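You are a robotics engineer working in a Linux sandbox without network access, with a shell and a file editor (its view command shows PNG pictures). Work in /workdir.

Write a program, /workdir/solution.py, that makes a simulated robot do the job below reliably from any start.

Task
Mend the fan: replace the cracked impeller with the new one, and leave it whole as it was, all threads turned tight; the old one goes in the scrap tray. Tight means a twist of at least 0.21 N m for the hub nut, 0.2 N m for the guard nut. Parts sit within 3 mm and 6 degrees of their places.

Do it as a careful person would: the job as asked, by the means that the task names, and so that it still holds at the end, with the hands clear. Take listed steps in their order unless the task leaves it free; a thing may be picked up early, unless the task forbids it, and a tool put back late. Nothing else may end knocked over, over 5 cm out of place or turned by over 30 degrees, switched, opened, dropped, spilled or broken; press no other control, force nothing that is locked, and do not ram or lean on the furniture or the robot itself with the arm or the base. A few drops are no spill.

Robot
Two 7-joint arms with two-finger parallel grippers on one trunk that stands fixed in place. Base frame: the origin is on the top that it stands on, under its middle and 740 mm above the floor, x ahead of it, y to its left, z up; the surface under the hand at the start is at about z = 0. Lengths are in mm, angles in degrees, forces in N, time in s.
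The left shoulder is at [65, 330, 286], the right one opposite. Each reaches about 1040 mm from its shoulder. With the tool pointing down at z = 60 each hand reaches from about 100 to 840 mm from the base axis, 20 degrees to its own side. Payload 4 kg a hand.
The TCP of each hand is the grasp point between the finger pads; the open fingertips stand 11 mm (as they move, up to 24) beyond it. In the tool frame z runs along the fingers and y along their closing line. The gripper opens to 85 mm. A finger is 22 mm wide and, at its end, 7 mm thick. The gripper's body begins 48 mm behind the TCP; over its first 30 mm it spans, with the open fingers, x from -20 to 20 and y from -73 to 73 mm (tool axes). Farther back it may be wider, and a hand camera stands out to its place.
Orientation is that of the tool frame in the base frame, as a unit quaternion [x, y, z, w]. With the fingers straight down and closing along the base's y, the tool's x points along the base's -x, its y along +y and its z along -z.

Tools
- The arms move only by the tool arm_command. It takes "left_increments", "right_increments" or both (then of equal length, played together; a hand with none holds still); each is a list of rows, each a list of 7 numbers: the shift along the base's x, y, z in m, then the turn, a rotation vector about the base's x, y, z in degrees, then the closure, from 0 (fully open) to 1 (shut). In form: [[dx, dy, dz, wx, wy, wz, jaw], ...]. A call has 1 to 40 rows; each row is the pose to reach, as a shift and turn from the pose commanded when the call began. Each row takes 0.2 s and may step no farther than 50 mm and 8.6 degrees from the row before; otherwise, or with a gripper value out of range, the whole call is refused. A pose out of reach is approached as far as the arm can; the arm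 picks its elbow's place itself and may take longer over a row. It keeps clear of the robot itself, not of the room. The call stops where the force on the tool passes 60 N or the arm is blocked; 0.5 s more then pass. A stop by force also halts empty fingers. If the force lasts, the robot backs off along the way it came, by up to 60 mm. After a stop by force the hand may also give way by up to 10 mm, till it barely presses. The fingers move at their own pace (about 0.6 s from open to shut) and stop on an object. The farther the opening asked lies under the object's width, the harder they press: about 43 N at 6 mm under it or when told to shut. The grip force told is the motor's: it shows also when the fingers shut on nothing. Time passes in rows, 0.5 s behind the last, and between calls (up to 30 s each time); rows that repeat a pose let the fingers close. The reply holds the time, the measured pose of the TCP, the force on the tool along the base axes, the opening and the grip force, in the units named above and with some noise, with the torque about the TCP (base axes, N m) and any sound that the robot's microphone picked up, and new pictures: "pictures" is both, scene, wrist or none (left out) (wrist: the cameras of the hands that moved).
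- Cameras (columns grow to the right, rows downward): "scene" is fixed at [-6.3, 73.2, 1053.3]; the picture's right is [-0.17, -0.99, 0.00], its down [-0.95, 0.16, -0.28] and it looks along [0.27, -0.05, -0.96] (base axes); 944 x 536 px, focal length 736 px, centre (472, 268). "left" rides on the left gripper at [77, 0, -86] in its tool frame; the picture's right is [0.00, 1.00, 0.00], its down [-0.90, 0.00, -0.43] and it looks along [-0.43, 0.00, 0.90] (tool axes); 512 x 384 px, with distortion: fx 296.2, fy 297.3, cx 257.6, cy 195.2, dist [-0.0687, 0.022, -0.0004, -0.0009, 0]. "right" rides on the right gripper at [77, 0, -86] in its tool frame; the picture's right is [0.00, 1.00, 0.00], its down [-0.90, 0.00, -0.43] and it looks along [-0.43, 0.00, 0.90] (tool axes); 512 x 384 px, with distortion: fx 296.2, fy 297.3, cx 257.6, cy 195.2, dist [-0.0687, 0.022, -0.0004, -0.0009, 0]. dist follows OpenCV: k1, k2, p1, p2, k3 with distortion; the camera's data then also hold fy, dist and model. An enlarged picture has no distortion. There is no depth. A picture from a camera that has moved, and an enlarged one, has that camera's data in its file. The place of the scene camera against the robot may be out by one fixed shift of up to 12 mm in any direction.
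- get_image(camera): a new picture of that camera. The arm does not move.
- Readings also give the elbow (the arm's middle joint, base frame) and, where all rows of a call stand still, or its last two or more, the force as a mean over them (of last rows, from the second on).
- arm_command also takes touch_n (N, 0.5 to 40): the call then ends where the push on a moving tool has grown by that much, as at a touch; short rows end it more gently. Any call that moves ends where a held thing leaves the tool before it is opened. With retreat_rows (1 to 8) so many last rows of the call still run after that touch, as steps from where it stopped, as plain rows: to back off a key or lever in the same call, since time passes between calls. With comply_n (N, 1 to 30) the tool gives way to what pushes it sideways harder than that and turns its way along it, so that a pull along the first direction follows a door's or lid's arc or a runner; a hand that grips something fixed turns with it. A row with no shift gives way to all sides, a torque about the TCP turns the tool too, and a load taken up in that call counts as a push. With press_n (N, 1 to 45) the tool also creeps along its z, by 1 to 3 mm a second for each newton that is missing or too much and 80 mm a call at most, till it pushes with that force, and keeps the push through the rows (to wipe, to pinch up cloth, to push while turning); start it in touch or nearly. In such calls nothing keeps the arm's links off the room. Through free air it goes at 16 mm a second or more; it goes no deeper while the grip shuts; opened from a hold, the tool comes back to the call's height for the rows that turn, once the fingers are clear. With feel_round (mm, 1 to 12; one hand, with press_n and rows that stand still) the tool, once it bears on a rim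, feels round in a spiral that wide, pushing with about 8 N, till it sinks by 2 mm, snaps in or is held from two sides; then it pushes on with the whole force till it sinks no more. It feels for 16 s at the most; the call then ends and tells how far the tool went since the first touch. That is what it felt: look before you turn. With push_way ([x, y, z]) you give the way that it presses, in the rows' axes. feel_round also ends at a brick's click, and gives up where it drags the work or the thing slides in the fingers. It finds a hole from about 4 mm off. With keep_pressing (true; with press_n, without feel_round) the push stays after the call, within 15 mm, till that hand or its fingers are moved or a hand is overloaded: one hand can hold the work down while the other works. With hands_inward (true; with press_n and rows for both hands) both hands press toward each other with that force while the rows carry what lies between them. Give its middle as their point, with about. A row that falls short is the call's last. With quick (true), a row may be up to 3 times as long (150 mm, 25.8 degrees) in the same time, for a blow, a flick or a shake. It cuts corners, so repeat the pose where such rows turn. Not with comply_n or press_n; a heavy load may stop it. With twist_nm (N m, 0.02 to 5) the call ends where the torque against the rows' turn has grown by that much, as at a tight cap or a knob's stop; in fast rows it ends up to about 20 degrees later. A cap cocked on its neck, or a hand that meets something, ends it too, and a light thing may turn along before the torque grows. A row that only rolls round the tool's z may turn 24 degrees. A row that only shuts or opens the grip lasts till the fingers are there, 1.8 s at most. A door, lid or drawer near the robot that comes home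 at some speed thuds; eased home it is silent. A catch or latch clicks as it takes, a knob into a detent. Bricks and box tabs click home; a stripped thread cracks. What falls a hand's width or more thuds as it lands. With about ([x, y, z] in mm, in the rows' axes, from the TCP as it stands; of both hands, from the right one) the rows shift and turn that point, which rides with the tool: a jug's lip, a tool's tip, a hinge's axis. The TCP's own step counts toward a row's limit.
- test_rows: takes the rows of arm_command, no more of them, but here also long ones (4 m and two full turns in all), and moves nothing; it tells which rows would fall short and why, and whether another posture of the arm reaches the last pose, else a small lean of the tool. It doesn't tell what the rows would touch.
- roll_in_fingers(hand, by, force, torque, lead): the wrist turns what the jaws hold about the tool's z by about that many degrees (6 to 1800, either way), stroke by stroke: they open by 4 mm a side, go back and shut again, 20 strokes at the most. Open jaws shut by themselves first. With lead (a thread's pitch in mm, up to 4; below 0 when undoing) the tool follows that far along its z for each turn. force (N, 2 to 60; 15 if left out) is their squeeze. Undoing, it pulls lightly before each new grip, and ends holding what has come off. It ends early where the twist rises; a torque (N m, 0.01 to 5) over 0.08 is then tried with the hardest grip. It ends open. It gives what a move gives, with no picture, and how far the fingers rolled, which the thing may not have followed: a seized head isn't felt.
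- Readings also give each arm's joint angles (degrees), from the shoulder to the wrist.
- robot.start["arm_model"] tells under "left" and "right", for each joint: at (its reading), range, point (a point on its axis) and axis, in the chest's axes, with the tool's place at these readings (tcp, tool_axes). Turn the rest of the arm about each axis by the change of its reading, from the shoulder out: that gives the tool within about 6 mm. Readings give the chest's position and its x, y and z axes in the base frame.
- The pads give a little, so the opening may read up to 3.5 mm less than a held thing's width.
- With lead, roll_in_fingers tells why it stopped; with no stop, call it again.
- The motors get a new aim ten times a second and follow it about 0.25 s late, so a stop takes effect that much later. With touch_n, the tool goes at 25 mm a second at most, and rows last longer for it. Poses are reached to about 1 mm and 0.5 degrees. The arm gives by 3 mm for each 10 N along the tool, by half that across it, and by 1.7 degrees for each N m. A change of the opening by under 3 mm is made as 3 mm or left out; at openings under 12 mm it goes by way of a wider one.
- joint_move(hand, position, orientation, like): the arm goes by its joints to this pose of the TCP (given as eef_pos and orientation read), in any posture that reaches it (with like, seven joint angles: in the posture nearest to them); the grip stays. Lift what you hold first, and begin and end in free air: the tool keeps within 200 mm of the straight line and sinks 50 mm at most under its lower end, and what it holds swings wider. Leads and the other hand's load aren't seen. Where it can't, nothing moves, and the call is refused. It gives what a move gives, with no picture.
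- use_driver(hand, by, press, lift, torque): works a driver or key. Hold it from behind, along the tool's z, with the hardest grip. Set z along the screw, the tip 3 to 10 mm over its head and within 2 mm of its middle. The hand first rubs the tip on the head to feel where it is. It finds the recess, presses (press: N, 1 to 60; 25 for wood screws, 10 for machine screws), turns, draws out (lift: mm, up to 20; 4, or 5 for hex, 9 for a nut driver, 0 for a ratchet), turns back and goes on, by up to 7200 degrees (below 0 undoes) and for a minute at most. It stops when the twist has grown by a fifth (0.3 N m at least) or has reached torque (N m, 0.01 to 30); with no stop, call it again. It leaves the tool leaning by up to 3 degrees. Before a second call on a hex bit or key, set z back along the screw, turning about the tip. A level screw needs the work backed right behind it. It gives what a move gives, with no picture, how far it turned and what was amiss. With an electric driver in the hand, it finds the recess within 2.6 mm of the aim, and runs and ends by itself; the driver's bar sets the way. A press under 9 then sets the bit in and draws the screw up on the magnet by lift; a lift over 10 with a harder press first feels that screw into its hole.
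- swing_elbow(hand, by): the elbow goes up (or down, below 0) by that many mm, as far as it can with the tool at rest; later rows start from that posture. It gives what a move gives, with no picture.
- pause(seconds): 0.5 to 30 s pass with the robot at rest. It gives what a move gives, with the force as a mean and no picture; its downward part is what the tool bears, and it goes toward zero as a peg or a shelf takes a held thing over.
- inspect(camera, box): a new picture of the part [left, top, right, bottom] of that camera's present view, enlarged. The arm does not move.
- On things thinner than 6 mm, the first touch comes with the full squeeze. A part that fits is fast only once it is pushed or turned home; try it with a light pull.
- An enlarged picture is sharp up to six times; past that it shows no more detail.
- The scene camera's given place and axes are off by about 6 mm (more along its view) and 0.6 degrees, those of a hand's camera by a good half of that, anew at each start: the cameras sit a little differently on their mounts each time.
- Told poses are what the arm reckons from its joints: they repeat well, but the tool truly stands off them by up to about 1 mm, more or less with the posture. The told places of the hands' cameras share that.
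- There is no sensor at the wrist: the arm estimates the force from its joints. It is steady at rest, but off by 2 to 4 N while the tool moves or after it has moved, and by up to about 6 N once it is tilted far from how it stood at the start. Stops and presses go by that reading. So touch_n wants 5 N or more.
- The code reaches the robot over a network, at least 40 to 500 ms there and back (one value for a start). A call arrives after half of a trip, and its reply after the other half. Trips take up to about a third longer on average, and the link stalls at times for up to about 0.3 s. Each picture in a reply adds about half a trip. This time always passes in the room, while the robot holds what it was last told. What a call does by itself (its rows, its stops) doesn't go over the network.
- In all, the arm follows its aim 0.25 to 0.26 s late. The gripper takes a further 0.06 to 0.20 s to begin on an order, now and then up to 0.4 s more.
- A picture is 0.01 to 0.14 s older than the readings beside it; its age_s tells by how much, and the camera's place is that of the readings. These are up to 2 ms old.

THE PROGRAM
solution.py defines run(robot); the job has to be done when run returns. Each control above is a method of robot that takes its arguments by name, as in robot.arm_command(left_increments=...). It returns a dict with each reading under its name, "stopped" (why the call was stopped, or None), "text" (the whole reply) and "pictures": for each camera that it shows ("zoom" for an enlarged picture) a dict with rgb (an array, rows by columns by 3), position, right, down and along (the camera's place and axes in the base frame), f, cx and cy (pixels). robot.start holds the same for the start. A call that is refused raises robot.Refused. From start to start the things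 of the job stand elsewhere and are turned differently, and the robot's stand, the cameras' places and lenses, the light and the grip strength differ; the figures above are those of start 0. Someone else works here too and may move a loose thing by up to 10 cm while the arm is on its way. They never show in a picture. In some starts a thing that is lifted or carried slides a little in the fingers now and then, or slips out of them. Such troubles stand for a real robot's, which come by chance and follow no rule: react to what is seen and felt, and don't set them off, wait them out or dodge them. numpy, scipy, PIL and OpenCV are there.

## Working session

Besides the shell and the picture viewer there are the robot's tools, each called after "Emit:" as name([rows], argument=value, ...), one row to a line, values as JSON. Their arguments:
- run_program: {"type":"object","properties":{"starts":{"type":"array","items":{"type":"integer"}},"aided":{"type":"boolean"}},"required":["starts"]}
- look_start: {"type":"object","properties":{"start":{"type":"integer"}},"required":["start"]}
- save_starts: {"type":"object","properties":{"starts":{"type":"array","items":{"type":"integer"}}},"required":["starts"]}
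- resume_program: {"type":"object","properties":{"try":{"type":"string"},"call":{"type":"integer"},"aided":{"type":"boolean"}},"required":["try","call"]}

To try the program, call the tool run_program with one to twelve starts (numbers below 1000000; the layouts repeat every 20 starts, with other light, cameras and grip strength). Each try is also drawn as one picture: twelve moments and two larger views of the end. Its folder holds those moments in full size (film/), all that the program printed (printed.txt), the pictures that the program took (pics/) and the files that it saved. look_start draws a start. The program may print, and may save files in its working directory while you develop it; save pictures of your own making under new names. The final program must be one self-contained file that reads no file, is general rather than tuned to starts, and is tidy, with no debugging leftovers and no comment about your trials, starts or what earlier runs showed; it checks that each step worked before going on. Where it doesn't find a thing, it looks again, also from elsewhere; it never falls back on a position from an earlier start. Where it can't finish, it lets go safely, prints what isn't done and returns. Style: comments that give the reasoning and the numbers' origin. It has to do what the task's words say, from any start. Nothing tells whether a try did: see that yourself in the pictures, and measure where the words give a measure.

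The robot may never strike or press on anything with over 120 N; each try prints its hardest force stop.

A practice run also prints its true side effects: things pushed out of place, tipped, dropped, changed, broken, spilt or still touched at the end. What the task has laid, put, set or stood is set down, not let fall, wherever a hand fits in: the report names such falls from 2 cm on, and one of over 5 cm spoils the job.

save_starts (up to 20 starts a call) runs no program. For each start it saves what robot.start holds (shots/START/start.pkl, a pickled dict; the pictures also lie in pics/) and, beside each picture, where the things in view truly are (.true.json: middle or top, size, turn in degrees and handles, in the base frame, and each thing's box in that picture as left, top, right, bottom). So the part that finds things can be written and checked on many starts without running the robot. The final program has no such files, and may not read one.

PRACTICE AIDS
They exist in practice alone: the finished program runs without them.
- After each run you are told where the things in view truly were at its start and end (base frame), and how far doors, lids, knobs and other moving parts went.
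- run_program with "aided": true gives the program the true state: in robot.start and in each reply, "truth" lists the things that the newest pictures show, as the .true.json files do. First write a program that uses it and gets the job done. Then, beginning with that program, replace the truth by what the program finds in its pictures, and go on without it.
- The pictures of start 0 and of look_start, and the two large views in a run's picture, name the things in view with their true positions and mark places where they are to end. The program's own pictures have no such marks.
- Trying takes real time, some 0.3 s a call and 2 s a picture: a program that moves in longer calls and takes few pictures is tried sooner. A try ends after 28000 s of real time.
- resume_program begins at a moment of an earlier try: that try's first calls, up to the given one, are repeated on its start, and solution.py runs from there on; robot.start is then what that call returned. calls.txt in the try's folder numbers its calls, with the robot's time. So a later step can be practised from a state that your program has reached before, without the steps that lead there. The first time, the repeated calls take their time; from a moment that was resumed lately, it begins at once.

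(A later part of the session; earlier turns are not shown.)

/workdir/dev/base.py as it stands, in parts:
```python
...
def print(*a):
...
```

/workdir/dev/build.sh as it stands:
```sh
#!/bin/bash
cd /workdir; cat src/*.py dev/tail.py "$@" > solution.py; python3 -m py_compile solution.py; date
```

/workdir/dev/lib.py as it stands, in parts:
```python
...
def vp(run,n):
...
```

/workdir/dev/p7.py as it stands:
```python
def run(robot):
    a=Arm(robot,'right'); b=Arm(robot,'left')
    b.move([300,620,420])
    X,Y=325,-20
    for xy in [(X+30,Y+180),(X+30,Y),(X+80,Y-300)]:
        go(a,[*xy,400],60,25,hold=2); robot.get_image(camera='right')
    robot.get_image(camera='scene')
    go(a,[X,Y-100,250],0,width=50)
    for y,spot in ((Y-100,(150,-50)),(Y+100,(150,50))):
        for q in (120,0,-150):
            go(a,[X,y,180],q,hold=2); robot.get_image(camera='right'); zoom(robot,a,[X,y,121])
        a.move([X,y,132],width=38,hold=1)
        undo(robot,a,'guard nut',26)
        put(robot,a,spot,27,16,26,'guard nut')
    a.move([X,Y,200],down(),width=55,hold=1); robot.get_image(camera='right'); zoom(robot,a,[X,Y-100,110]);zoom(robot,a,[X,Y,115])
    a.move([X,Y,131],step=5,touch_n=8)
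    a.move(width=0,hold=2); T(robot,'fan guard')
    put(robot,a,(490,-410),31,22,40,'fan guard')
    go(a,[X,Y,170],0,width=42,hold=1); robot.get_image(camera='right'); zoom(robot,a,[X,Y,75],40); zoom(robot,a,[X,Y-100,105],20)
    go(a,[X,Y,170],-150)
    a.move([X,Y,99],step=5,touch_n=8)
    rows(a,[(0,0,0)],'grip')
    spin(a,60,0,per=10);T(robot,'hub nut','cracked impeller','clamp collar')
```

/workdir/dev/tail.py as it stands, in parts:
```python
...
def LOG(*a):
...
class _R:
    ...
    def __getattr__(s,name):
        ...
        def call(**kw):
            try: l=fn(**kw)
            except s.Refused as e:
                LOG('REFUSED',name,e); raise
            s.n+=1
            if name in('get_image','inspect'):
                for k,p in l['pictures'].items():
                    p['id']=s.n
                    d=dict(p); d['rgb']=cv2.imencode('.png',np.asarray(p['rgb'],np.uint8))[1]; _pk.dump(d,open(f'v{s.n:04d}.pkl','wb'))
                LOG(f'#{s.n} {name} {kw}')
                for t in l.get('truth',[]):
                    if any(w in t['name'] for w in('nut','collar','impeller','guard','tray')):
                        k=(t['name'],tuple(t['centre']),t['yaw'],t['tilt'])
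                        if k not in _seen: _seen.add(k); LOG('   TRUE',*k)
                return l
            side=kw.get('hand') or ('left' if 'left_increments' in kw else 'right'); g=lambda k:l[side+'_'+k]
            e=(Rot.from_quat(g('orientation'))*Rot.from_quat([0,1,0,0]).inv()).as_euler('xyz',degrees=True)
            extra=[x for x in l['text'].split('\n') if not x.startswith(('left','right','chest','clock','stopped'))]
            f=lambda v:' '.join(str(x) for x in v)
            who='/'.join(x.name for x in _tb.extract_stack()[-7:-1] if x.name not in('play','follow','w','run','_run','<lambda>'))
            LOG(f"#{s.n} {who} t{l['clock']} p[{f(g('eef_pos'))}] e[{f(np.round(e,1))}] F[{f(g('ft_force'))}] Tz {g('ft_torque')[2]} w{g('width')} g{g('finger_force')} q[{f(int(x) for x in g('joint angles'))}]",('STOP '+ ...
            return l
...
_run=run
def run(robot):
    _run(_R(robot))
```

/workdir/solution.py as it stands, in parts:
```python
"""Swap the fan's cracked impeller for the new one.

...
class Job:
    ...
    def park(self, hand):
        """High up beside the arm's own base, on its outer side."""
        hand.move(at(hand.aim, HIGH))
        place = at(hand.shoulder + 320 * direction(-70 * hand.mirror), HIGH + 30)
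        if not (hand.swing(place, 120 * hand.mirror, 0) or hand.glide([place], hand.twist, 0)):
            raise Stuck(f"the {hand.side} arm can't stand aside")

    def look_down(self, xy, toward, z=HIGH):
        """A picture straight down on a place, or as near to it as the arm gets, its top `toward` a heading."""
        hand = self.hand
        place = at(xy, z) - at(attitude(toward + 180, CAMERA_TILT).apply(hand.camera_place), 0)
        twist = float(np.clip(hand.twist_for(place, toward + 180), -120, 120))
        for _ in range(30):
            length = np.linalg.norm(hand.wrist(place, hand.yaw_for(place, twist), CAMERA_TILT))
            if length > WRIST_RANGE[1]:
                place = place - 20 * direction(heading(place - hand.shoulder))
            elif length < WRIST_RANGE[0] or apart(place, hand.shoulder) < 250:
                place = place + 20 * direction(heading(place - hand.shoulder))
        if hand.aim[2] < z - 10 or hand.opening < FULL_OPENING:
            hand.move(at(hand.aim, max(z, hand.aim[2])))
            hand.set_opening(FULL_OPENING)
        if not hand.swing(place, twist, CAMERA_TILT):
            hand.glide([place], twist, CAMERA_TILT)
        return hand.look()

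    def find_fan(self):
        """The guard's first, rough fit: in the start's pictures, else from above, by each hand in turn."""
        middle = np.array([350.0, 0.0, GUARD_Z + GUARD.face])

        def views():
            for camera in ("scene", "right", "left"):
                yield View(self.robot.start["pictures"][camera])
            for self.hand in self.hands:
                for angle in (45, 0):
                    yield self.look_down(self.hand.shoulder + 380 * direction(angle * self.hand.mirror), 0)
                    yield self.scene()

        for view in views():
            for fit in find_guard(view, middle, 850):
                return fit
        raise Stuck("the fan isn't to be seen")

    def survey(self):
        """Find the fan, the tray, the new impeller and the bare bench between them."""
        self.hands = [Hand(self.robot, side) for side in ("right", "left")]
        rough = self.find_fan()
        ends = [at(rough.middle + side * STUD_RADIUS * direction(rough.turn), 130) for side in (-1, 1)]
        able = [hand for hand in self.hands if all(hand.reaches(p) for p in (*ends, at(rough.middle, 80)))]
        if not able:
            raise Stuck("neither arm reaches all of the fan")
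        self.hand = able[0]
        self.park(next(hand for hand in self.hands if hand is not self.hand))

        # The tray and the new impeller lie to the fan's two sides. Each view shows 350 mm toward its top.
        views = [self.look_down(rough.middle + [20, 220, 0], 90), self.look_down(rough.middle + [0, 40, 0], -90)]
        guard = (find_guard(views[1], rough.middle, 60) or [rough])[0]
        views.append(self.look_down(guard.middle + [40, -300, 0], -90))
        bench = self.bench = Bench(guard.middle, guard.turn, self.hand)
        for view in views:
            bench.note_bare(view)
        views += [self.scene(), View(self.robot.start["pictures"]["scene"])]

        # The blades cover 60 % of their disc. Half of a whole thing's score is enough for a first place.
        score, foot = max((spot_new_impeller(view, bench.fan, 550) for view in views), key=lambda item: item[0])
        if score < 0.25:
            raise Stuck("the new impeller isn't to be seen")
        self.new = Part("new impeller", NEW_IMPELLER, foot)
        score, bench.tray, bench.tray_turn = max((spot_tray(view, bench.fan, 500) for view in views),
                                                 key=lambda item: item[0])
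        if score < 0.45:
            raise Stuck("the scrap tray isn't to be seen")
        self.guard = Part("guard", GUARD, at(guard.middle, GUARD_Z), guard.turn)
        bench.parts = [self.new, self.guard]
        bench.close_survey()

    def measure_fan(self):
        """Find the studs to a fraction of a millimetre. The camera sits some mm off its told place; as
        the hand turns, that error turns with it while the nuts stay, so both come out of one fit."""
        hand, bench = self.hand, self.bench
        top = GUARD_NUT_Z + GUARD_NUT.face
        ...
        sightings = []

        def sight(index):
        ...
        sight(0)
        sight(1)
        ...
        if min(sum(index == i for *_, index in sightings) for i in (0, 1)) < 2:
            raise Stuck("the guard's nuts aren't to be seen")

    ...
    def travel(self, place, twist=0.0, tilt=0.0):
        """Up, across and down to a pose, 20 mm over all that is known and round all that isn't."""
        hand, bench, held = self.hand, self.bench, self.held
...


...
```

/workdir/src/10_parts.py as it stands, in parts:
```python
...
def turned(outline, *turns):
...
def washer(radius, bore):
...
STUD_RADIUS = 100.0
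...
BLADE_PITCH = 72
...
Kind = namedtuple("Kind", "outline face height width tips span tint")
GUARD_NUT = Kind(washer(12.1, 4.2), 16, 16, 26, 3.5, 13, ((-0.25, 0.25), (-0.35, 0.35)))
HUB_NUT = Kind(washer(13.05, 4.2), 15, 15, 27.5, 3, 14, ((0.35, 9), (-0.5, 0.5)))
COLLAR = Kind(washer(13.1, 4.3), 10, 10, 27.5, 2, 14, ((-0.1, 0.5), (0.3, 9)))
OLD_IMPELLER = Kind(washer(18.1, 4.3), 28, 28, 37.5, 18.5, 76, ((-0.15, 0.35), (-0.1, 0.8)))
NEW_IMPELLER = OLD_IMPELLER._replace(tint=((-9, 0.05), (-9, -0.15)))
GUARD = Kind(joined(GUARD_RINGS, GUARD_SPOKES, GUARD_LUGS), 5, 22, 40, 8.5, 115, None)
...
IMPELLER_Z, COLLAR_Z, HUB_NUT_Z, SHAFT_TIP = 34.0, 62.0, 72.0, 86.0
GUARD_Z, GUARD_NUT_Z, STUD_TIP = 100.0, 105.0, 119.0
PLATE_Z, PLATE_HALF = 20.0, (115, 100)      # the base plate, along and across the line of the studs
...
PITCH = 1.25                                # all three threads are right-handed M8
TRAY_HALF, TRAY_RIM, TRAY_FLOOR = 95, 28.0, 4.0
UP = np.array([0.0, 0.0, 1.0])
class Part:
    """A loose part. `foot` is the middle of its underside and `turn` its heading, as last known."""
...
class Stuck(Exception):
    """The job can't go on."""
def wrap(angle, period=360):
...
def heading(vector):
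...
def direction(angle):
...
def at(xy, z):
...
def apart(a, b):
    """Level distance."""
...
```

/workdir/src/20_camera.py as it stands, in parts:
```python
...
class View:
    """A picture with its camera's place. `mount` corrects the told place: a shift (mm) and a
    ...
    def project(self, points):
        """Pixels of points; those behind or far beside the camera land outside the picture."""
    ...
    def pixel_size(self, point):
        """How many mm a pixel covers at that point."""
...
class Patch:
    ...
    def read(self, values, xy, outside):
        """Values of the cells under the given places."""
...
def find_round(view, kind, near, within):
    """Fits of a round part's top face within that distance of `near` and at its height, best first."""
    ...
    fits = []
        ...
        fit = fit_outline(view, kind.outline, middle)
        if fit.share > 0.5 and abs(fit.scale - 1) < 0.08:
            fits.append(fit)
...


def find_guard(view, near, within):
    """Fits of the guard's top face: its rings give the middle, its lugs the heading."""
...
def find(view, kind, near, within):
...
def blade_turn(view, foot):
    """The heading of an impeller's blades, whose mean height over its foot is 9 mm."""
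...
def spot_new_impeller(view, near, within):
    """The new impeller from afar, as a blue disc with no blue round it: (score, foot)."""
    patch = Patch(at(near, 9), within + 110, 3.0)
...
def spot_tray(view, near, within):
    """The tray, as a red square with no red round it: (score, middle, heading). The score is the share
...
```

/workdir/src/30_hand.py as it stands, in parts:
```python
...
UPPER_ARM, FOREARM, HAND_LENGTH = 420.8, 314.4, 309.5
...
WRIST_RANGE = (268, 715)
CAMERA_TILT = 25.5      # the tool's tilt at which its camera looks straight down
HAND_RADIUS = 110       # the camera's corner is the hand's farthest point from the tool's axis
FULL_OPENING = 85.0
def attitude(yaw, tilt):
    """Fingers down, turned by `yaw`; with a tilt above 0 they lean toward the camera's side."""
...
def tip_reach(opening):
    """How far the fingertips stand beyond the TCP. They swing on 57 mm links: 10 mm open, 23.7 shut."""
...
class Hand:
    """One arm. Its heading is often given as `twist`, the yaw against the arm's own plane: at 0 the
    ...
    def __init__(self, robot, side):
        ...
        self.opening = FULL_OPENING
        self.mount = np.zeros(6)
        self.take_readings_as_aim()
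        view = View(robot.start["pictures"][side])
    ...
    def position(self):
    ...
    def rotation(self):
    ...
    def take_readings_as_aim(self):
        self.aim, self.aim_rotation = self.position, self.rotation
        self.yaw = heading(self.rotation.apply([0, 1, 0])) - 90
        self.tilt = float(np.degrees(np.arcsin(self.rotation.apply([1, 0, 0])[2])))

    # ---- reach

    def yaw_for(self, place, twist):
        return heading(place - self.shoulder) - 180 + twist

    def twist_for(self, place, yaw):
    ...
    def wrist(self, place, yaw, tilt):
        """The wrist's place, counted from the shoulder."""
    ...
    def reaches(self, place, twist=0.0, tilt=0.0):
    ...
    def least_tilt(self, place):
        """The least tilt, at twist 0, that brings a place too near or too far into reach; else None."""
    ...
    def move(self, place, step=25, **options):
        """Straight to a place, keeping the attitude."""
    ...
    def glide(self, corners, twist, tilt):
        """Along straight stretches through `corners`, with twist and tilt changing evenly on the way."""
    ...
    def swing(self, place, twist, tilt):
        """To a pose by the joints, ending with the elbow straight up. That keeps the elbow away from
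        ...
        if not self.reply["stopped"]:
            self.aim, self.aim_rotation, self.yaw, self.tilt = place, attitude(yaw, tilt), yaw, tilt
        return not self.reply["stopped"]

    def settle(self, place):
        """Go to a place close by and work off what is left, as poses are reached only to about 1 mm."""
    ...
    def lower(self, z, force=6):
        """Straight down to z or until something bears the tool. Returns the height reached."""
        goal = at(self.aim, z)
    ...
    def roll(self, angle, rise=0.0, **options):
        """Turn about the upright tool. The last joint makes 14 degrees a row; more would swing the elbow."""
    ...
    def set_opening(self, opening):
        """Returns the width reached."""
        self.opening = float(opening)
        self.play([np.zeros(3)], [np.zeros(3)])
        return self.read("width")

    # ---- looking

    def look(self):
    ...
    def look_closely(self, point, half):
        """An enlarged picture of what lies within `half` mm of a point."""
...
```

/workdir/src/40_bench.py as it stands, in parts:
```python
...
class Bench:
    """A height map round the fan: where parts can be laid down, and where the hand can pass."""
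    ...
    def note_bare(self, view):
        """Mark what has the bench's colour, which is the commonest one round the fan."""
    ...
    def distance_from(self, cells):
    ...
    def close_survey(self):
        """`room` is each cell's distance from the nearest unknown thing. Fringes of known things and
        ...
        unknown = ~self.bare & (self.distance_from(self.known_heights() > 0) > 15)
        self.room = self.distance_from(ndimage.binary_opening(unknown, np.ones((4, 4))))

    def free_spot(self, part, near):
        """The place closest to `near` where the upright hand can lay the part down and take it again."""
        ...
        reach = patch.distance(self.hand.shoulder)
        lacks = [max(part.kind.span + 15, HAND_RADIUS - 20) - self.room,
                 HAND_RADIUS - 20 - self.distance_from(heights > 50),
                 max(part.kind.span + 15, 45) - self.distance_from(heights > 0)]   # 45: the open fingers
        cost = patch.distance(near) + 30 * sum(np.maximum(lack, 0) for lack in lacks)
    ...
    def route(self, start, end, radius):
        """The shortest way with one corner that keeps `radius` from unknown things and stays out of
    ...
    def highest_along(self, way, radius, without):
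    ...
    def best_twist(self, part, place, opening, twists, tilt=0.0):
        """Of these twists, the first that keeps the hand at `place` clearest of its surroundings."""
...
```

View /workdir/tmp/m.jpg

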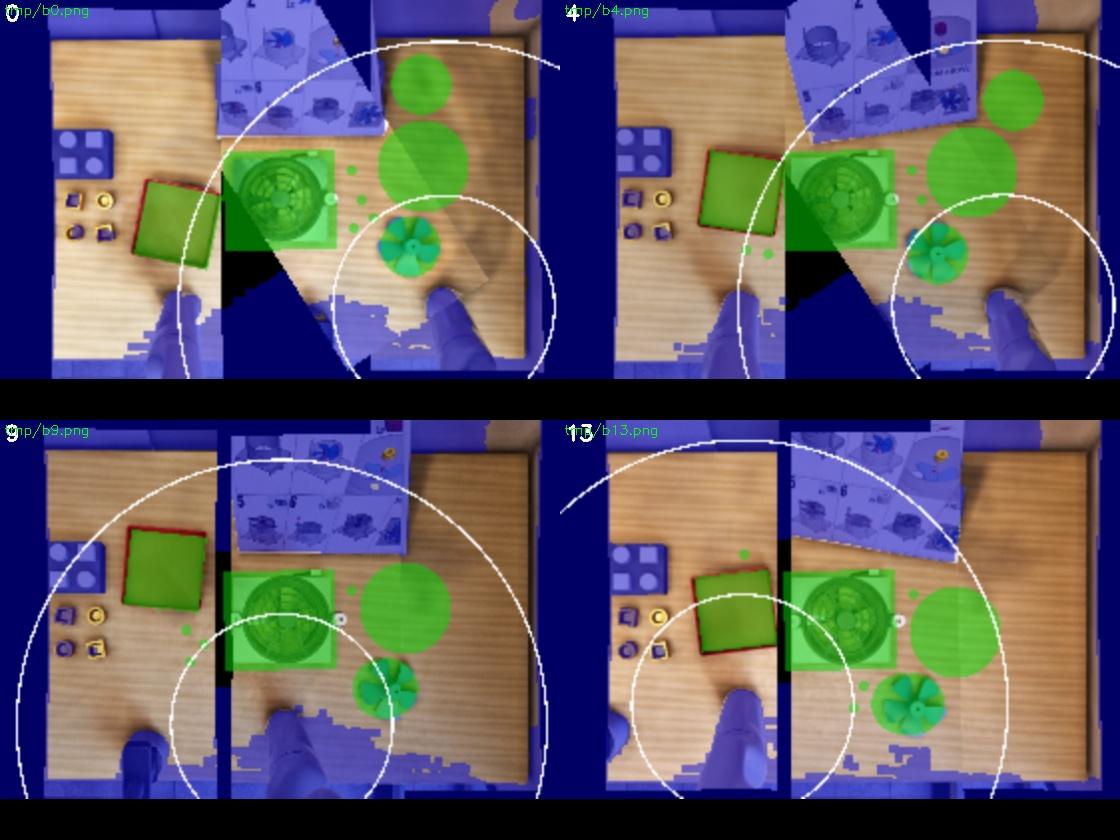

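```bash
cd /workdir && python3 - <<'E'
import re
def sub(f,a,b,n=1):
    s=open(f).read(); assert s.count(a)>=1,(f,a); open(f,'w').write(s.replace(a,b) if n==0 else s.replace(a,b,n))
sub('src/10_parts.py','washer(12.1, 4.2), 16','washer(12.3, 4.25), 16')
sub('src/20_camera.py','abs(fit.scale - 1) < 0.08','abs(fit.scale - 1) < 0.11')
sub('src/40_bench.py','max(part.kind.span + 15, HAND_RADIUS - 20) - self.room','max(part.kind.span + 35, HAND_RADIUS) - self.room')
sub('src/40_bench.py','max(part.kind.span + 15, 45) - self.distance_from(heights > 0)]   # 45: the open fingers','max(part.kind.span + 25, 55) - self.distance_from(heights > 0)]   # 55: the open fingers')
sub('src/40_bench.py','ndimage.binary_opening(unknown, np.ones((4, 4)))','ndimage.binary_opening(unknown | ndimage.binary_closing(unknown, iterations=2), np.ones((4, 4)))')
sub('src/30_hand.py','''        self.mount = np.zeros(6)
''','''        self.held_width = 0.0
        self.mount = np.zeros(6)
''')
sub('src/30_hand.py','''self.aim_rotation
        return not self.reply["stopped"]

    def follow''','''self.aim_rotation
        return self.went_through()

    def went_through(self):
        if self.read("width") < self.held_width - 3:
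            raise Slipped
        return not self.reply["stopped"]

    def follow''')
sub('src/30_hand.py','''attitude(yaw, tilt), yaw, tilt
        return not self.reply["stopped"]''','''attitude(yaw, tilt), yaw, tilt
        return self.went_through()''')
sub('src/30_hand.py','''        self.opening = float(opening)
''','''        self.opening, self.held_width = float(opening), 0.0
''')
sub('src/30_hand.py','''    # ---- looking
''','''    def torque(self):
        """About the upright; a mean, as single readings scatter by 0.05 N m and more."""
        readings = []
        for _ in range(10):
            self.reply = self.robot.pause(seconds=0.5)
            readings.append(self.read("ft_torque")[2])
        return float(np.mean(readings))

    # ---- looking
''')
E
cat > src/50_job.py <<'E'

# ---------------------------------------------------------------- the job

HIGH = 410      # a height of the TCP from which a move by the joints stays over all tall things
HOVER = 55      # from this far over a grip, the fingers hide nothing of the part
STROKE = 150    # the wrist turns a nut this far to each side of twist 0; the last joint ends at 175
TWISTS = (0, 30, -30, 60, -60, 90, -90, 120, -120)


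def grip_place(part, tilt=0.0, yaw=0.0):
    """The TCP's place for a grip. A tilted fingertip, 22 mm wide, has one corner lower."""
    tips = part.foot + (part.kind.tips + 11 * abs(np.sin(np.radians(tilt)))) * UP
    return tips - attitude(yaw, tilt).apply(tip_reach(part.kind.width) * UP)


class Job:
    def __init__(self, robot):
        self.robot = robot
        self.hands = [Hand(robot, side) for side in ("right", "left")]
        self.hand = self.bench = self.held = None

    # ---- survey

    def scene(self):
        return View(self.robot.get_image(camera="scene")["pictures"]["scene"])

    def park(self, hand):
        """High up beside the arm's own base, on its outer side."""
        hand.move(at(hand.aim, HIGH))
        place = at(hand.shoulder + 320 * direction(-70 * hand.mirror), HIGH + 30)
        if not (hand.swing(place, 120 * hand.mirror, 0) or hand.glide([place], hand.twist, 0)):
            raise Stuck(f"the {hand.side} arm can't stand aside")

    def look_down(self, xy, toward=None):
        """A picture straight down on a place, or as near to it as the arm gets, its top `toward` a heading."""
        hand = self.hand
        yaw = hand.yaw_for(xy, 0) if toward is None else toward + 180
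        place = at(xy, HIGH) - at(attitude(yaw, CAMERA_TILT).apply(hand.camera_place), 0)
        twist = float(np.clip(hand.twist_for(place, yaw), -135, 135))
        for _ in range(30):
            length = np.linalg.norm(hand.wrist(place, hand.yaw_for(place, twist), CAMERA_TILT))
            if length > WRIST_RANGE[1]:
                place = place - 20 * direction(heading(place - hand.shoulder))
            elif length < WRIST_RANGE[0] or apart(place, hand.shoulder) < 250:
                place = place + 20 * direction(heading(place - hand.shoulder))
        if hand.aim[2] < HIGH - 10:
            hand.move(at(hand.aim, HIGH))
        if hand.opening < FULL_OPENING:
            hand.set_opening(FULL_OPENING)
        if not hand.swing(place, twist, CAMERA_TILT):
            hand.glide([place], twist, CAMERA_TILT)
        return hand.look()

    def find_fan(self):
        """The guard's first, rough fit: in the start's pictures, else from above, by each hand in turn."""
        middle = np.array([350.0, 0.0, GUARD_Z + GUARD.face])

        def views():
            for camera in ("scene", "right", "left"):
                yield View(self.robot.start["pictures"][camera])
            for self.hand in self.hands:
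                for angle in (45, 0):
                    yield self.look_down(self.hand.shoulder + 380 * direction(angle * self.hand.mirror), 0)
                    yield self.scene()

        for view in views():
            for fit in find_guard(view, middle, 850):
                return fit
        raise Stuck("the fan isn't to be seen")

    def measure_studs(self, guard):
        """Find the studs to a fraction of a millimetre. The camera sits some mm off its told place; as
        the hand turns, that error turns with it while the nuts stay, so both come out of one fit."""
        hand, top = self.hand, GUARD_NUT_Z + GUARD_NUT.face
        nuts = np.array([at(guard.middle + side * STUD_RADIUS * direction(guard.turn), top) for side in (-1, 1)])
        sightings = []

        def misfit(values):
            """In units of what is to be expected: 0.2 mm a sighting; 4 mm and 0.35 degrees for the mount."""
            errors = [values[:3] / 4, values[3:6] / 0.35]
            for picture, pixel, index in sightings:
                view, point = View(picture, values[:6]), at(values[6 + 2 * index:], top)
                errors.append((view.project(point) - pixel) * view.pixel_size(point) / 0.2)
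            return np.concatenate(errors)

        def sight(index):
            view = hand.look_closely(nuts[index], 36)
            for fit in find_round(view, GUARD_NUT, nuts[index], 24)[:1]:
                nuts[index] = (nuts[index] + fit.middle) / 2
                sightings.append((view.picture, view.project(fit.middle), index))

        # From over the middle both nuts show at once, which tells how the camera is turned.
        hand.glide([at(guard.middle, HIGH)], wrap(hand.twist_for(guard.middle, guard.turn - 90), 180), 0)
        hand.move(at(guard.middle, 225))
        sight(0)
        sight(1)
        for index, twists in ((1, (-100, 0, 100)), (0, (100, 0, -100))):
            hand.glide([at(nuts[index], 180)], twists[0], 0)
            for twist in twists:
                hand.roll(twist - hand.twist)
                sight(index)
        if min(sum(index == i for *_, index in sightings) for i in (0, 1)) < 2:
            raise Stuck("the guard's nuts aren't to be seen")
        values = least_squares(misfit, [0] * 6 + [*nuts[:, :2].flat], loss="soft_l1", f_scale=2).x
        hand.mount = values[:6]
        return [at(values[6:], GUARD_NUT_Z), at(values[8:], GUARD_NUT_Z)]

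    def survey(self):
        """Find the fan, the tray, the new impeller and the bare bench between them."""
        guard = self.find_fan()
        ends = [at(guard.middle + side * STUD_RADIUS * direction(guard.turn), 130) for side in (-1, 1)]
        able = [hand for hand in self.hands if all(hand.reaches(p) for p in (*ends, at(guard.middle, 80)))]
        if not able:
            raise Stuck("neither arm reaches all of the fan")
        self.hand = able[0]
        self.park(next(hand for hand in self.hands if hand is not self.hand))
        guard = (find_guard(self.look_down(guard.middle), guard.middle, 60) or [guard])[0]
        self.studs = self.measure_studs(guard)
        bench = self.bench = Bench(np.mean(self.studs, 0), heading(self.studs[1] - self.studs[0]), self.hand)

        # The tray and the new impeller lie to the fan's two sides. Each view shows 350 mm toward its top.
        views = [self.look_down(bench.fan + [30, side, 0], toward) for side, toward in ((-300, -90), (90, -90), (180, 90))]
        for view in views:
            bench.note_bare(view)
        views += [self.scene(), View(self.robot.start["pictures"]["scene"])]

        # The blades cover 60 % of their disc. Half of a whole thing's score is enough for a first place.
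        score, foot = max((spot_new_impeller(view, bench.fan, 550) for view in views), key=lambda item: item[0])
        if score < 0.25:
            raise Stuck("the new impeller isn't to be seen")
        self.new = Part("new impeller", NEW_IMPELLER, foot)
        score, bench.tray, bench.tray_turn = max((spot_tray(view, bench.fan, 500) for view in views),
                                                 key=lambda item: item[0])
        if score < 0.45:
            raise Stuck("the scrap tray isn't to be seen")
        self.nuts = [Part("guard nut", GUARD_NUT, stud) for stud in self.studs]
        self.guard = Part("guard", GUARD, at(bench.fan, GUARD_Z), bench.fan_turn)
        self.hub_nut = Part("hub nut", HUB_NUT, at(bench.fan, HUB_NUT_Z))
        self.collar = Part("collar", COLLAR, at(bench.fan, COLLAR_Z))
        self.old = Part("cracked impeller", OLD_IMPELLER, at(bench.fan, IMPELLER_Z))
        bench.parts = [*self.nuts, self.guard, self.hub_nut, self.collar, self.old, self.new]
        bench.close_survey()

    # ---- keeping track of things

    def sight(self, part, within):
        """Look for a part close to where it should be, and note its place. Returns whether it is there."""
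        hand, kind = self.hand, part.kind
        view = hand.look() if kind is GUARD else hand.look_closely(part.face, kind.width / 2 + within + 4)
        for fit in find(view, kind, part.face, within)[:1]:
            part.foot = fit.middle - kind.face * UP
            if kind is GUARD:
                part.turn += wrap(fit.turn - part.turn, 180)
            return True
        return False

    def search(self, part):
        """Look from above for a part that isn't where it was."""
        hand, kind = self.hand, part.kind
        others = [other for other in self.bench.parts if other is not part]
        for shift in ((0, 0), (-120, 0), (0, 150), (0, -150), (120, 0)):
            near = at(part.foot[:2] + shift, 0)
            self.look_down(near)
            view = hand.look_closely(near, 150 + kind.span)
            for z in (0, PLATE_Z, part.foot[2], GUARD_NUT_Z):
                for fit in find(view, kind, at(near, z + kind.face), 220):
                    foot = fit.middle - kind.face * UP
                    if abs(fit.scale - 1) < 0.03 and all(np.linalg.norm(foot - other.foot) > 20 for other in others):
                        part.foot, part.turn = foot, fit.turn
                        return
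        raise Stuck(f"the {part.name} isn't to be found")

    def find_tray(self):
        bench = self.bench
        for shift in ((0, 0), (-120, 0), (0, 150), (120, 0)):
            score, middle, turn = spot_tray(self.look_down(at(bench.tray[:2] + shift, 0)), bench.tray, 200)
            if score > 0.5:
                bench.tray, bench.tray_turn = middle, turn
                return
        raise Stuck("the scrap tray isn't to be found")

    # ---- moving about

    def travel(self, place, twist=0.0, tilt=0.0):
        """Up, across and down to a pose, 20 mm over all that is known and round all that isn't."""
        hand, bench, held = self.hand, self.bench, self.held
        span = held.kind.span if held else 0
        hang = hand.position[2] - self.held_foot()[2] if held else 0
        way = bench.route(hand.aim, place, max(span, HAND_RADIUS) + 10)
        highest = max(bench.highest_along(way, max(span + 15, HAND_RADIUS), held), TRAY_RIM)
        level = max(highest + 20 + max(hang, tip_reach(0)), place[2])
        nearest = np.linalg.norm(way - hand.shoulder[:2], axis=1).min()
        if nearest < WRIST_RANGE[0]:        # close to its base the arm has room to fold only higher up
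            level = max(level, hand.shoulder[2] - HAND_LENGTH + np.sqrt(WRIST_RANGE[0] ** 2 - nearest ** 2))
        if hand.aim[2] < level - 1:
            hand.move(at(hand.aim, level))
        hand.glide([at(way[len(way) // 2], (hand.aim[2] + level) / 2), at(place, level)], twist, tilt)
        swivel = abs(hand.read("joint angles")[2])
        if swivel > 20 + abs(twist) / 4:
            hand.move(at(place, level + min(swivel / 2, 50)))
            hand.swing(hand.aim, twist, tilt)
        if hand.aim[2] > place[2]:
            hand.move(place)

    # ---- gripping and setting down

    def grip(self, part):
        """Look, go down round the part, shut the fingers and note how it sits in them."""
        hand, kind = self.hand, part.kind
        opening = kind.width + 14
        for _ in range(6):
            tilt = hand.least_tilt(grip_place(part))
            if tilt is None:
                raise Stuck(f"the {part.name} is out of reach")
            twists = TWISTS
            if tilt:
                twists = (0,)
            elif kind is GUARD:     # with the closing line along the lugs, the camera sees them both
                twists = (wrap(hand.twist_for(part.foot, part.turn - 90), 180),)
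            place = grip_place(part, tilt, hand.yaw_for(part.foot, 0))
            twist = self.bench.best_twist(part, place, opening, twists, tilt)
            self.travel(place + HOVER * UP, twist, tilt)
            hand.set_opening(opening)
            if not self.sight(part, 15):
                self.search(part)
                continue
            if kind.span == NEW_IMPELLER.span:
                part.turn = blade_turn(hand.look(), part.foot)
            place = grip_place(part, tilt, hand.yaw)
            hand.move(place + 25 * UP)
            if hand.lower(place[2]) < place[2] + 2:
                hand.settle(place)
                width = hand.set_opening(0)
                if abs(width - kind.width) < 2.5 and self.sight(part, 4):
                    self.held, hand.held_width = part, width
                    self.offset = hand.rotation.inv().apply(part.foot - hand.position)
                    self.offset_turn = part.turn - hand.yaw
                    return
                hand.set_opening(opening)
        raise Stuck(f"the {part.name} can't be gripped")

    def held_foot(self):
        return self.hand.position + self.hand.rotation.apply(self.offset)

    def hand_place(self, foot, twist, tilt=0.0):
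        """Where the TCP has to be for the held part's foot to be at `foot`."""
        return foot - attitude(self.hand.yaw_for(foot, twist), tilt).apply(self.offset)

    def slid(self):
        """How far the held part has moved in the fingers."""
        part = self.held
        part.foot, part.turn = self.held_foot(), self.hand.yaw + self.offset_turn
        if not self.sight(part, 8):
            return None
        return self.hand.rotation.inv().apply(part.foot - self.held_foot()), part.turn - self.hand.yaw - self.offset_turn

    def let_go(self, z):
        """Open the fingers from a part that stands at height z."""
        hand, part = self.hand, self.held
        part.foot, part.turn = at(self.held_foot(), z), hand.yaw + self.offset_turn
        self.held = None
        hand.set_opening(part.kind.width + 14)
        hand.move(hand.aim + HOVER * UP)

    def set_down(self, foot):
        """Lower the held part till it stands and let go, unless it lands on something else."""
        hand, part = self.hand, self.held
        tilt = hand.least_tilt(self.hand_place(foot, 0)) or 0
        twist = 0 if tilt else self.bench.best_twist(part, self.hand_place(foot, 0), part.kind.width + 14, TWISTS)
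        place = self.hand_place(foot, twist, hand.tilt)
        self.travel(place + (TRAY_RIM + 7) * UP, twist, hand.tilt)
        self.slid()
        if hand.lower(place[2] - 6) > place[2] + 7:
            return False
        self.let_go(foot[2])
        return True

    def lay_aside(self):
        for _ in range(4):
            spot = self.bench.free_spot(self.held, self.bench.fan)
            if self.set_down(spot):
                return
            self.bench.parts.append(Part("something", self.held.kind, spot))
        raise Stuck(f"there is no room on the bench for the {self.held.name}")

    def slip_on(self, seat, tip, twist):
        """Slide the held part down its pin, or pins, till it bears. Returns its foot's height."""
        hand = self.hand
        above = self.hand_place(at(seat, tip + 3), twist)
        self.travel(above + 10 * UP, twist)
        self.slid()
        for radius, angle in [(0, 0)] + [(r, a) for r in (1.3, 2.6) for a in range(0, 360, 60)]:
            hand.settle(above + radius * direction(angle))
            hand.lower(self.hand_place(seat, twist)[2] - 5)
            if self.held_foot()[2] < tip - 3:
                return self.held_foot()[2]
            hand.move(at(hand.aim, above[2]))
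        raise Stuck(f"the {self.held.name} doesn't go on")

    # ---- threads

    def stroke(self, way, pull):
        """Turn the held nut to the end of the wrist's stroke, undoing for `way` 1, with the aim going
        `pull` mm beyond what the thread allows. Returns how much of that the hand followed."""
        hand, nut = self.hand, self.held
        angle = way * STROKE - hand.twist
        lead, start = PITCH * angle / 360, hand.position[2]
        hand.roll(angle, lead + pull)
        nut.foot[2] += lead
        return hand.position[2] - start - lead

    def regrip(self, twist):
        hand, nut = self.hand, self.held
        hand.set_opening(nut.kind.width + 10)
        hand.roll(twist - hand.twist, grip_place(nut)[2] - hand.aim[2])
        hand.settle(grip_place(nut))
        hand.held_width = hand.set_opening(0)
        self.offset = hand.rotation.inv().apply(nut.foot - hand.position)

    def unscrew(self):
        for _ in range(14):
            if self.stroke(1, 2.5) > 1.2:
                start = self.hand.position[2]
                self.hand.move(self.hand.aim + 2.5 * UP)
                if self.hand.position[2] - start > 1.2:
                    return
            self.regrip(-STROKE)
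        raise Stuck(f"the {self.held.name} doesn't come off")

    def screw_on(self, seat):
        hand, nut = self.hand, self.held
        for _ in range(4):
            self.stroke(-1, -1.5)
            nut.foot[2], start = self.held_foot()[2], hand.position[2]
            hand.move(at(hand.aim, start + 2.5))
            if hand.position[2] - start < 1.0:
                break
            hand.lower(start - 3)
            self.regrip(STROKE)
        else:
            raise Stuck(f"the {nut.name} doesn't take its thread")
        for _ in range(14):
            self.regrip(STROKE)
            slipping = self.stroke(-1, 2.5) > 1.0
            nut.foot[2] = max(nut.foot[2], seat[2])
            if slipping:
                break
        for _ in range(2):
            self.regrip(40)
            before = hand.torque()
            hand.roll(-80)
            loaded = hand.torque()
            hand.set_opening(nut.kind.width + 10)
            self.note(before, loaded, hand.torque())
        self.let_go(seat[2])

    def note(self, *a):
        pass

    # ---- the steps

    def handle(self, part, action):
        """Take a part and do something with it; if it slips out, find it and take it again."""
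        for _ in range(5):
            try:
                self.grip(part)
                return action()
            except Slipped:
                part.foot, self.held = self.held_foot(), None
                self.hand.set_opening(FULL_OPENING)
                self.hand.look()
                self.search(part)
        raise Stuck(f"the {part.name} keeps slipping")

    def take_off(self, part):
        def action():
            if part.kind in (GUARD_NUT, HUB_NUT) and part.foot[2] > 50:
                self.unscrew()
            self.lay_aside()
        self.handle(part, action)

    def scrap(self):
        self.find_tray()
        self.handle(self.old, lambda: self.set_down(self.bench.tray) or self.lay_aside())

    def put_on(self, part, seat, tip, turn=None, period=None):
        hand = self.hand

        def action():
            if hand.tilt:
                self.lay_aside()
                self.grip(part)
            twist = 0 if turn is None else wrap(hand.twist_for(seat, turn - self.offset_turn), period)
            part.foot = at(seat, self.slip_on(seat, tip, twist))
            if "nut" in part.name:
                self.screw_on(seat)
            else:
                self.let_go(seat[2])
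        self.handle(part, action)
        self.sight(part, 8)
        self.note(part.foot - seat)

    def mend(self):
        self.survey()
        fan = self.bench.fan
        for part in (*self.nuts, self.guard, self.hub_nut, self.collar):
            self.take_off(part)
        self.scrap()
        self.put_on(self.new, at(fan, IMPELLER_Z), SHAFT_TIP, 0, BLADE_PITCH)
        self.put_on(self.collar, at(fan, COLLAR_Z), SHAFT_TIP)
        self.put_on(self.hub_nut, at(fan, HUB_NUT_Z), SHAFT_TIP)
        self.put_on(self.guard, at(fan, GUARD_Z), STUD_TIP, self.bench.fan_turn, 180)
        for nut, stud in zip(self.nuts, self.studs):
            self.put_on(nut, stud, STUD_TIP)
        self.look_down(fan)


def run(robot):
    job = Job(robot)
    try:
        job.mend()
    except Stuck as reason:
        print("Stuck:", reason)
E
sed -i 's/if part.kind in (GUARD_NUT, HUB_NUT) and/if "nut" in part.name and/; s/            if hand.tilt:$/            if abs(hand.tilt) > 0.9:/' src/50_job.py
python3 - <<'E'
s=open('/workdir/dev/tail.py').read()
s=s.replace("e[{f(np.round(e,1))}]","e[{f(np.round(e,2))}]")
s=s.replace("    _run(_R(robot))","    try: _run(_R(robot))\n    except Exception: LOG(_tb.format_exc()); raise")
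open('/workdir/dev/tail.py','w').write(s)
E
dev/build.sh; python3 -m pyflakes solution.py; cd dev; python3 -c "
from lib import *
print(vp('010_start0',13)['rgb'].shape, vp('010_start0',17)['rgb'].shape)"
```

```text
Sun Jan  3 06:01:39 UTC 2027
(384, 512, 3) (384, 512, 3)
python3.13: No module named pyflakes
```

```bash
cd /workdir && cat > dev/sub.py <<'E'
def sub(f,a,b):
    f='/workdir/src/'+[x for x in __import__('os').listdir('/workdir/src') if x.startswith(f)][0] if not f.startswith('/') else f
    s=open(f).read(); assert s.count(a)==1,(f,s.count(a),a); open(f,'w').write(s.replace(a,b))
E
cd dev && python3 - <<'E'
from sub import sub
sub('50','''    def grip(self, part):''','''    def grip(self, part, lean=0):''')
sub('50','''            twists = TWISTS
            if tilt:''','''            tilt, twists = tilt or lean, TWISTS
            if tilt:''')
sub('50','def handle(self, part, action):','def handle(self, part, action, lean=0):')
sub('50','''                self.grip(part)
                return action()''','''                self.grip(part, lean)
                return action()''')
sub('50','''        self.handle(self.old, lambda: self.set_down(self.bench.tray) or self.lay_aside())''','''        lean = max((self.hand.least_tilt(at(self.bench.tray, z)) or 0 for z in (45, 180)), key=abs)
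        self.handle(self.old, lambda: self.set_down(self.bench.tray) or self.lay_aside(), max(lean, -12))''')
sub('50','''        tilt = hand.least_tilt(self.hand_place(foot, 0)) or 0
        twist = 0 if tilt else''','''        twist = 0 if abs(hand.tilt) > 0.9 else''')
E
./build.sh
```

```text
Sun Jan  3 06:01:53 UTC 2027
```

Emit:
run_program(starts=[0,2,8,13,15,17], aided=true)

```text
start 0: the program ran to its end; ended at 595 s after 338 calls; force stops 0; side effects: fan impeller is still touched; picture: runs/011_start0/film.png
truly, at the start (base frame, mm): new impeller middle [210.0, -241.0, 14.0], turned 176.0 degrees; clamp collar middle [325.0, 80.0, 67.0], turned -90.0 degrees; fan guard middle [325.0, 80.0, 111.0], turned -90.0 degrees; hub nut middle [325.0, 80.0, 79.0], turned -90.0 degrees; guard nut middle [325.0, 180.0, 113.0], turned -90.0 degrees; guard nut middle [325.0, -20.0, 113.0], turned -90.0 degrees; cracked impeller middle [325.0, 78.0, 48.0], turned -90.0 degrees; fan scrap top [275.0, 341.0, 4.0], turned -101.0 degrees; freezer fan leaflet middle [583.0, 31.0, 133.0], turned -90.0 degrees; scrap tray middle [275.0, 341.0, 14.0], turned -101.0 degrees; round punch middle [414.0, 533.0, 21.0], turned -90.0 degrees; round mould middle [330.0, 518.0, 10.0], turned -78.0 degrees; square punch middle [476.0, 533.0, 21.0], turned -90.0 degrees; square mould middle [249.0, 518.0, 10.0], turned -78.0 degrees
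truly, at the end (base frame, mm): new impeller middle [594.0, -394.0, 141.0], turned 139.0 degrees; clamp collar middle [586.0, -291.0, 5.0], turned -143.0 degrees; fan guard middle [415.0, -310.0, 11.0], turned -82.0 degrees; hub nut middle [330.0, -170.0, 8.0], turned -164.0 degrees; guard nut middle [365.0, -119.0, 8.0], turned 96.0 degrees; guard nut middle [295.0, -120.0, 8.0], turned -154.0 degrees; cracked impeller middle [275.0, 338.0, 18.0], turned -74.0 degrees; fan scrap top [275.0, 341.0, 4.0], turned -101.0 degrees; freezer fan leaflet middle [583.0, 31.0, 133.0], turned -90.0 degrees; round mould middle [249.0, 595.0, 10.0], turned -99.0 degrees; square mould middle [249.0, 673.0, 10.0], turned -84.0 degrees
Stuck: there is no room on the bench for the new impeller

start 2: the program ran to its end; ended at 1444 s after 889 calls; force stops 0; side effects: none; picture: runs/011_start2/film.png
truly, at the start (base frame, mm): new impeller middle [301.0, -285.0, 14.0], turned -35.0 degrees; clamp collar middle [325.0, -20.0, 67.0], turned -90.0 degrees; fan guard middle [325.0, -20.0, 111.0], turned -90.0 degrees; hub nut middle [325.0, -20.0, 79.0], turned -90.0 degrees; guard nut middle [325.0, 80.0, 113.0], turned -90.0 degrees; guard nut middle [325.0, -120.0, 113.0], turned -90.0 degrees; cracked impeller middle [325.0, -22.0, 48.0], turned -90.0 degrees; freezer fan leaflet middle [614.0, -32.0, 133.0], turned -86.0 degrees; scrap tray middle [272.0, 234.0, 14.0], turned -65.0 degrees; round punch middle [414.0, 433.0, 21.0], turned -90.0 degrees; square punch middle [476.0, 433.0, 21.0], turned -90.0 degrees; round mould middle [330.0, 418.0, 10.0], turned -78.0 degrees
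truly, at the end (base frame, mm): new impeller middle [327.0, -19.0, 48.0], turned 1.0 degrees; clamp collar middle [326.0, -20.0, 67.0], turned -89.0 degrees; fan guard middle [325.0, -20.0, 111.0], turned -90.0 degrees; hub nut middle [325.0, -20.0, 80.0], turned -145.0 degrees; guard nut middle [325.0, 80.0, 113.0], turned -134.0 degrees; guard nut middle [325.0, -120.0, 113.0], turned -158.0 degrees; cracked impeller middle [272.0, 233.0, 18.0], turned -69.0 degrees; fan scrap top [272.0, 234.0, 4.0], turned -65.0 degrees; freezer fan leaflet middle [614.0, -32.0, 133.0], turned -86.0 degrees

start 8: the program ran to its end; ended at 1354 s after 858 calls; force stops 0; side effects: none; picture: runs/011_start8/film.png
truly, at the start (base frame, mm): new impeller middle [209.0, -372.0, 14.0], turned -96.0 degrees; clamp collar middle [325.0, -70.0, 67.0], turned -90.0 degrees; fan guard middle [325.0, -70.0, 111.0], turned -90.0 degrees; hub nut middle [325.0, -70.0, 79.0], turned -90.0 degrees; guard nut middle [325.0, 30.0, 113.0], turned -90.0 degrees; guard nut middle [325.0, -170.0, 113.0], turned -90.0 degrees; cracked impeller middle [325.0, -72.0, 48.0], turned -90.0 degrees; fan scrap top [279.0, 194.0, 4.0], turned -83.0 degrees; freezer fan leaflet middle [582.0, 2.0, 133.0], turned -97.0 degrees; scrap tray middle [279.0, 194.0, 14.0], turned -83.0 degrees
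truly, at the end (base frame, mm): new impeller middle [327.0, -71.0, 48.0], turned 0.0 degrees; clamp collar middle [324.0, -70.0, 67.0], turned -90.0 degrees; fan guard middle [326.0, -70.0, 111.0], turned -90.0 degrees; hub nut middle [325.0, -70.0, 80.0], turned -179.0 degrees; guard nut middle [325.0, 30.0, 113.0], turned -129.0 degrees; guard nut middle [325.0, -170.0, 113.0], turned 177.0 degrees; cracked impeller middle [281.0, 192.0, 18.0], turned -68.0 degrees; fan scrap top [279.0, 194.0, 4.0], turned -83.0 degrees; freezer fan leaflet middle [582.0, 2.0, 133.0], turned -97.0 degrees; thumb nut middle [245.0, 618.0, 8.0], turned -90.0 degrees

start 13: the program ran to its end; ended at 1290 s after 844 calls; force stops 0; side effects: none; picture: runs/011_start13/film.png
truly, at the start (base frame, mm): new impeller middle [67.0, -749.0, 14.0], turned 30.0 degrees; clamp collar middle [275.0, -570.0, 67.0], turned -90.0 degrees; fan guard middle [275.0, -570.0, 111.0], turned -90.0 degrees; hub nut middle [275.0, -570.0, 79.0], turned -90.0 degrees; guard nut middle [275.0, -470.0, 113.0], turned -90.0 degrees; guard nut middle [275.0, -670.0, 113.0], turned -90.0 degrees; cracked impeller middle [275.0, -572.0, 48.0], turned -90.0 degrees; fan scrap top [294.0, -315.0, 4.0], turned -83.0 degrees; square punch middle [426.0, 7.0, 21.0], turned -90.0 degrees; round punch middle [426.0, -55.0, 21.0], turned -90.0 degrees; square punch middle [426.0, -117.0, 21.0], turned -90.0 degrees; round punch middle [364.0, 7.0, 21.0], turned -90.0 degrees; square punch middle [364.0, -55.0, 21.0], turned -90.0 degrees; ravioli press leaflet middle [579.0, 250.0, 133.0], turned -90.0 degrees; round punch middle [364.0, -117.0, 21.0], turned -90.0 degrees; square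 mould middle [280.0, -55.0, 10.0], turned -99.0 degrees
truly, at the end (base frame, mm): new impeller middle [276.0, -567.0, 48.0], turned 72.0 degrees; clamp collar middle [276.0, -570.0, 67.0], turned -91.0 degrees; fan guard middle [276.0, -570.0, 111.0], turned -90.0 degrees; hub nut middle [275.0, -570.0, 80.0], turned -120.0 degrees; guard nut middle [275.0, -470.0, 113.0], turned -162.0 degrees; guard nut middle [275.0, -670.0, 113.0], turned 147.0 degrees; cracked impeller middle [294.0, -314.0, 18.0], turned -38.0 degrees; fan scrap top [294.0, -315.0, 4.0], turned -83.0 degrees; freezer fan leaflet middle [543.0, -664.0, 133.0], turned -99.0 degrees

start 15: the program ran to its end; ended at 881 s after 510 calls; force stops 0; side effects: none; picture: runs/011_start15/film.png
truly, at the start (base frame, mm): new impeller middle [302.0, -253.0, 14.0], turned 86.0 degrees; clamp collar middle [325.0, -20.0, 67.0], turned -90.0 degrees; fan guard middle [325.0, -20.0, 111.0], turned -90.0 degrees; hub nut middle [325.0, -20.0, 79.0], turned -90.0 degrees; guard nut middle [325.0, 80.0, 113.0], turned -90.0 degrees; guard nut middle [325.0, -120.0, 113.0], turned -90.0 degrees; cracked impeller middle [325.0, -22.0, 48.0], turned -90.0 degrees; fan scrap top [367.0, 221.0, 4.0], turned -94.0 degrees; freezer fan leaflet middle [613.0, -53.0, 133.0], turned -93.0 degrees; scrap tray middle [367.0, 221.0, 14.0], turned -94.0 degrees
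truly, at the end (base frame, mm): new impeller middle [323.0, -18.0, 48.0], turned 144.0 degrees; clamp collar middle [324.0, -20.0, 67.0], turned 30.0 degrees; fan guard middle [544.0, -410.0, 11.0], turned -99.0 degrees; hub nut middle [341.0, -214.0, 8.0], turned -171.0 degrees; guard nut middle [365.0, -369.0, 8.0], turned -179.0 degrees; guard nut middle [420.0, -320.0, 8.0], turned -109.0 degrees; cracked impeller middle [368.0, 219.0, 18.0], turned -78.0 degrees; fan scrap top [367.0, 221.0, 4.0], turned -94.0 degrees; freezer fan leaflet middle [613.0, -53.0, 133.0], turned -93.0 degrees; scrap tray middle [367.0, 221.0, 14.0], turned -94.0 degrees; thumb nut middle [245.0, 668.0, 8.0], turned -90.0 degrees; square mould middle [249.0, 573.0, 10.0], turned -84.0 degrees
Stuck: the hub nut can't be gripped

start 17: the program ran to its end; ended at 408 s after 229 calls; force stops 0; side effects: fan guard is still touched; picture: runs/011_start17/film.png
truly, at the start (base frame, mm): new impeller middle [249.0, -334.0, 14.0], turned 119.0 degrees; clamp collar middle [325.0, -70.0, 67.0], turned -90.0 degrees; fan guard middle [325.0, -70.0, 111.0], turned -90.0 degrees; hub nut middle [325.0, -70.0, 79.0], turned -90.0 degrees; guard nut middle [325.0, 30.0, 113.0], turned -90.0 degrees; guard nut middle [325.0, -170.0, 113.0], turned -90.0 degrees; cracked impeller middle [325.0, -72.0, 48.0], turned -90.0 degrees; fan scrap top [347.0, 180.0, 4.0], turned -99.0 degrees; freezer fan leaflet middle [595.0, -45.0, 133.0], turned -88.0 degrees; scrap tray middle [347.0, 180.0, 14.0], turned -99.0 degrees; round punch middle [414.0, 383.0, 21.0], turned -90.0 degrees
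truly, at the end (base frame, mm): new impeller middle [249.0, -334.0, 14.0], turned 119.0 degrees; clamp collar middle [325.0, -70.0, 67.0], turned -90.0 degrees; fan guard middle [325.0, -71.0, 111.0], turned -90.0 degrees; hub nut middle [325.0, -70.0, 79.0], turned -90.0 degrees; guard nut middle [190.0, 156.0, 13.0], turned -4.0 degrees; guard nut middle [366.0, -269.0, 8.0], turned -109.0 degrees; cracked impeller middle [325.0, -72.0, 48.0], turned -90.0 degrees; fan scrap top [347.0, 180.0, 4.0], turned -99.0 degrees; scrap tray middle [347.0, 180.0, 14.0], turned -99.0 degrees; freezer fan leaflet middle [595.0, -45.0, 133.0], turned -88.0 degrees; round mould middle [330.0, 368.0, 10.0], turned -78.0 degrees; square mould middle [250.0, 368.0, 10.0], turned -78.0 degrees; round punch middle [414.0, 383.0, 21.0], turned -90.0 degrees; square punch middle [476.0, 383.0, 21.0], turned -90.0 degrees; square mould middle [330.0, 445.0, 10.0], turned -99.0 degrees; round mould middle [250.0, 445.0, 10.0], turned -99.0 degrees
Stuck: the guard nut can't be gripped
```

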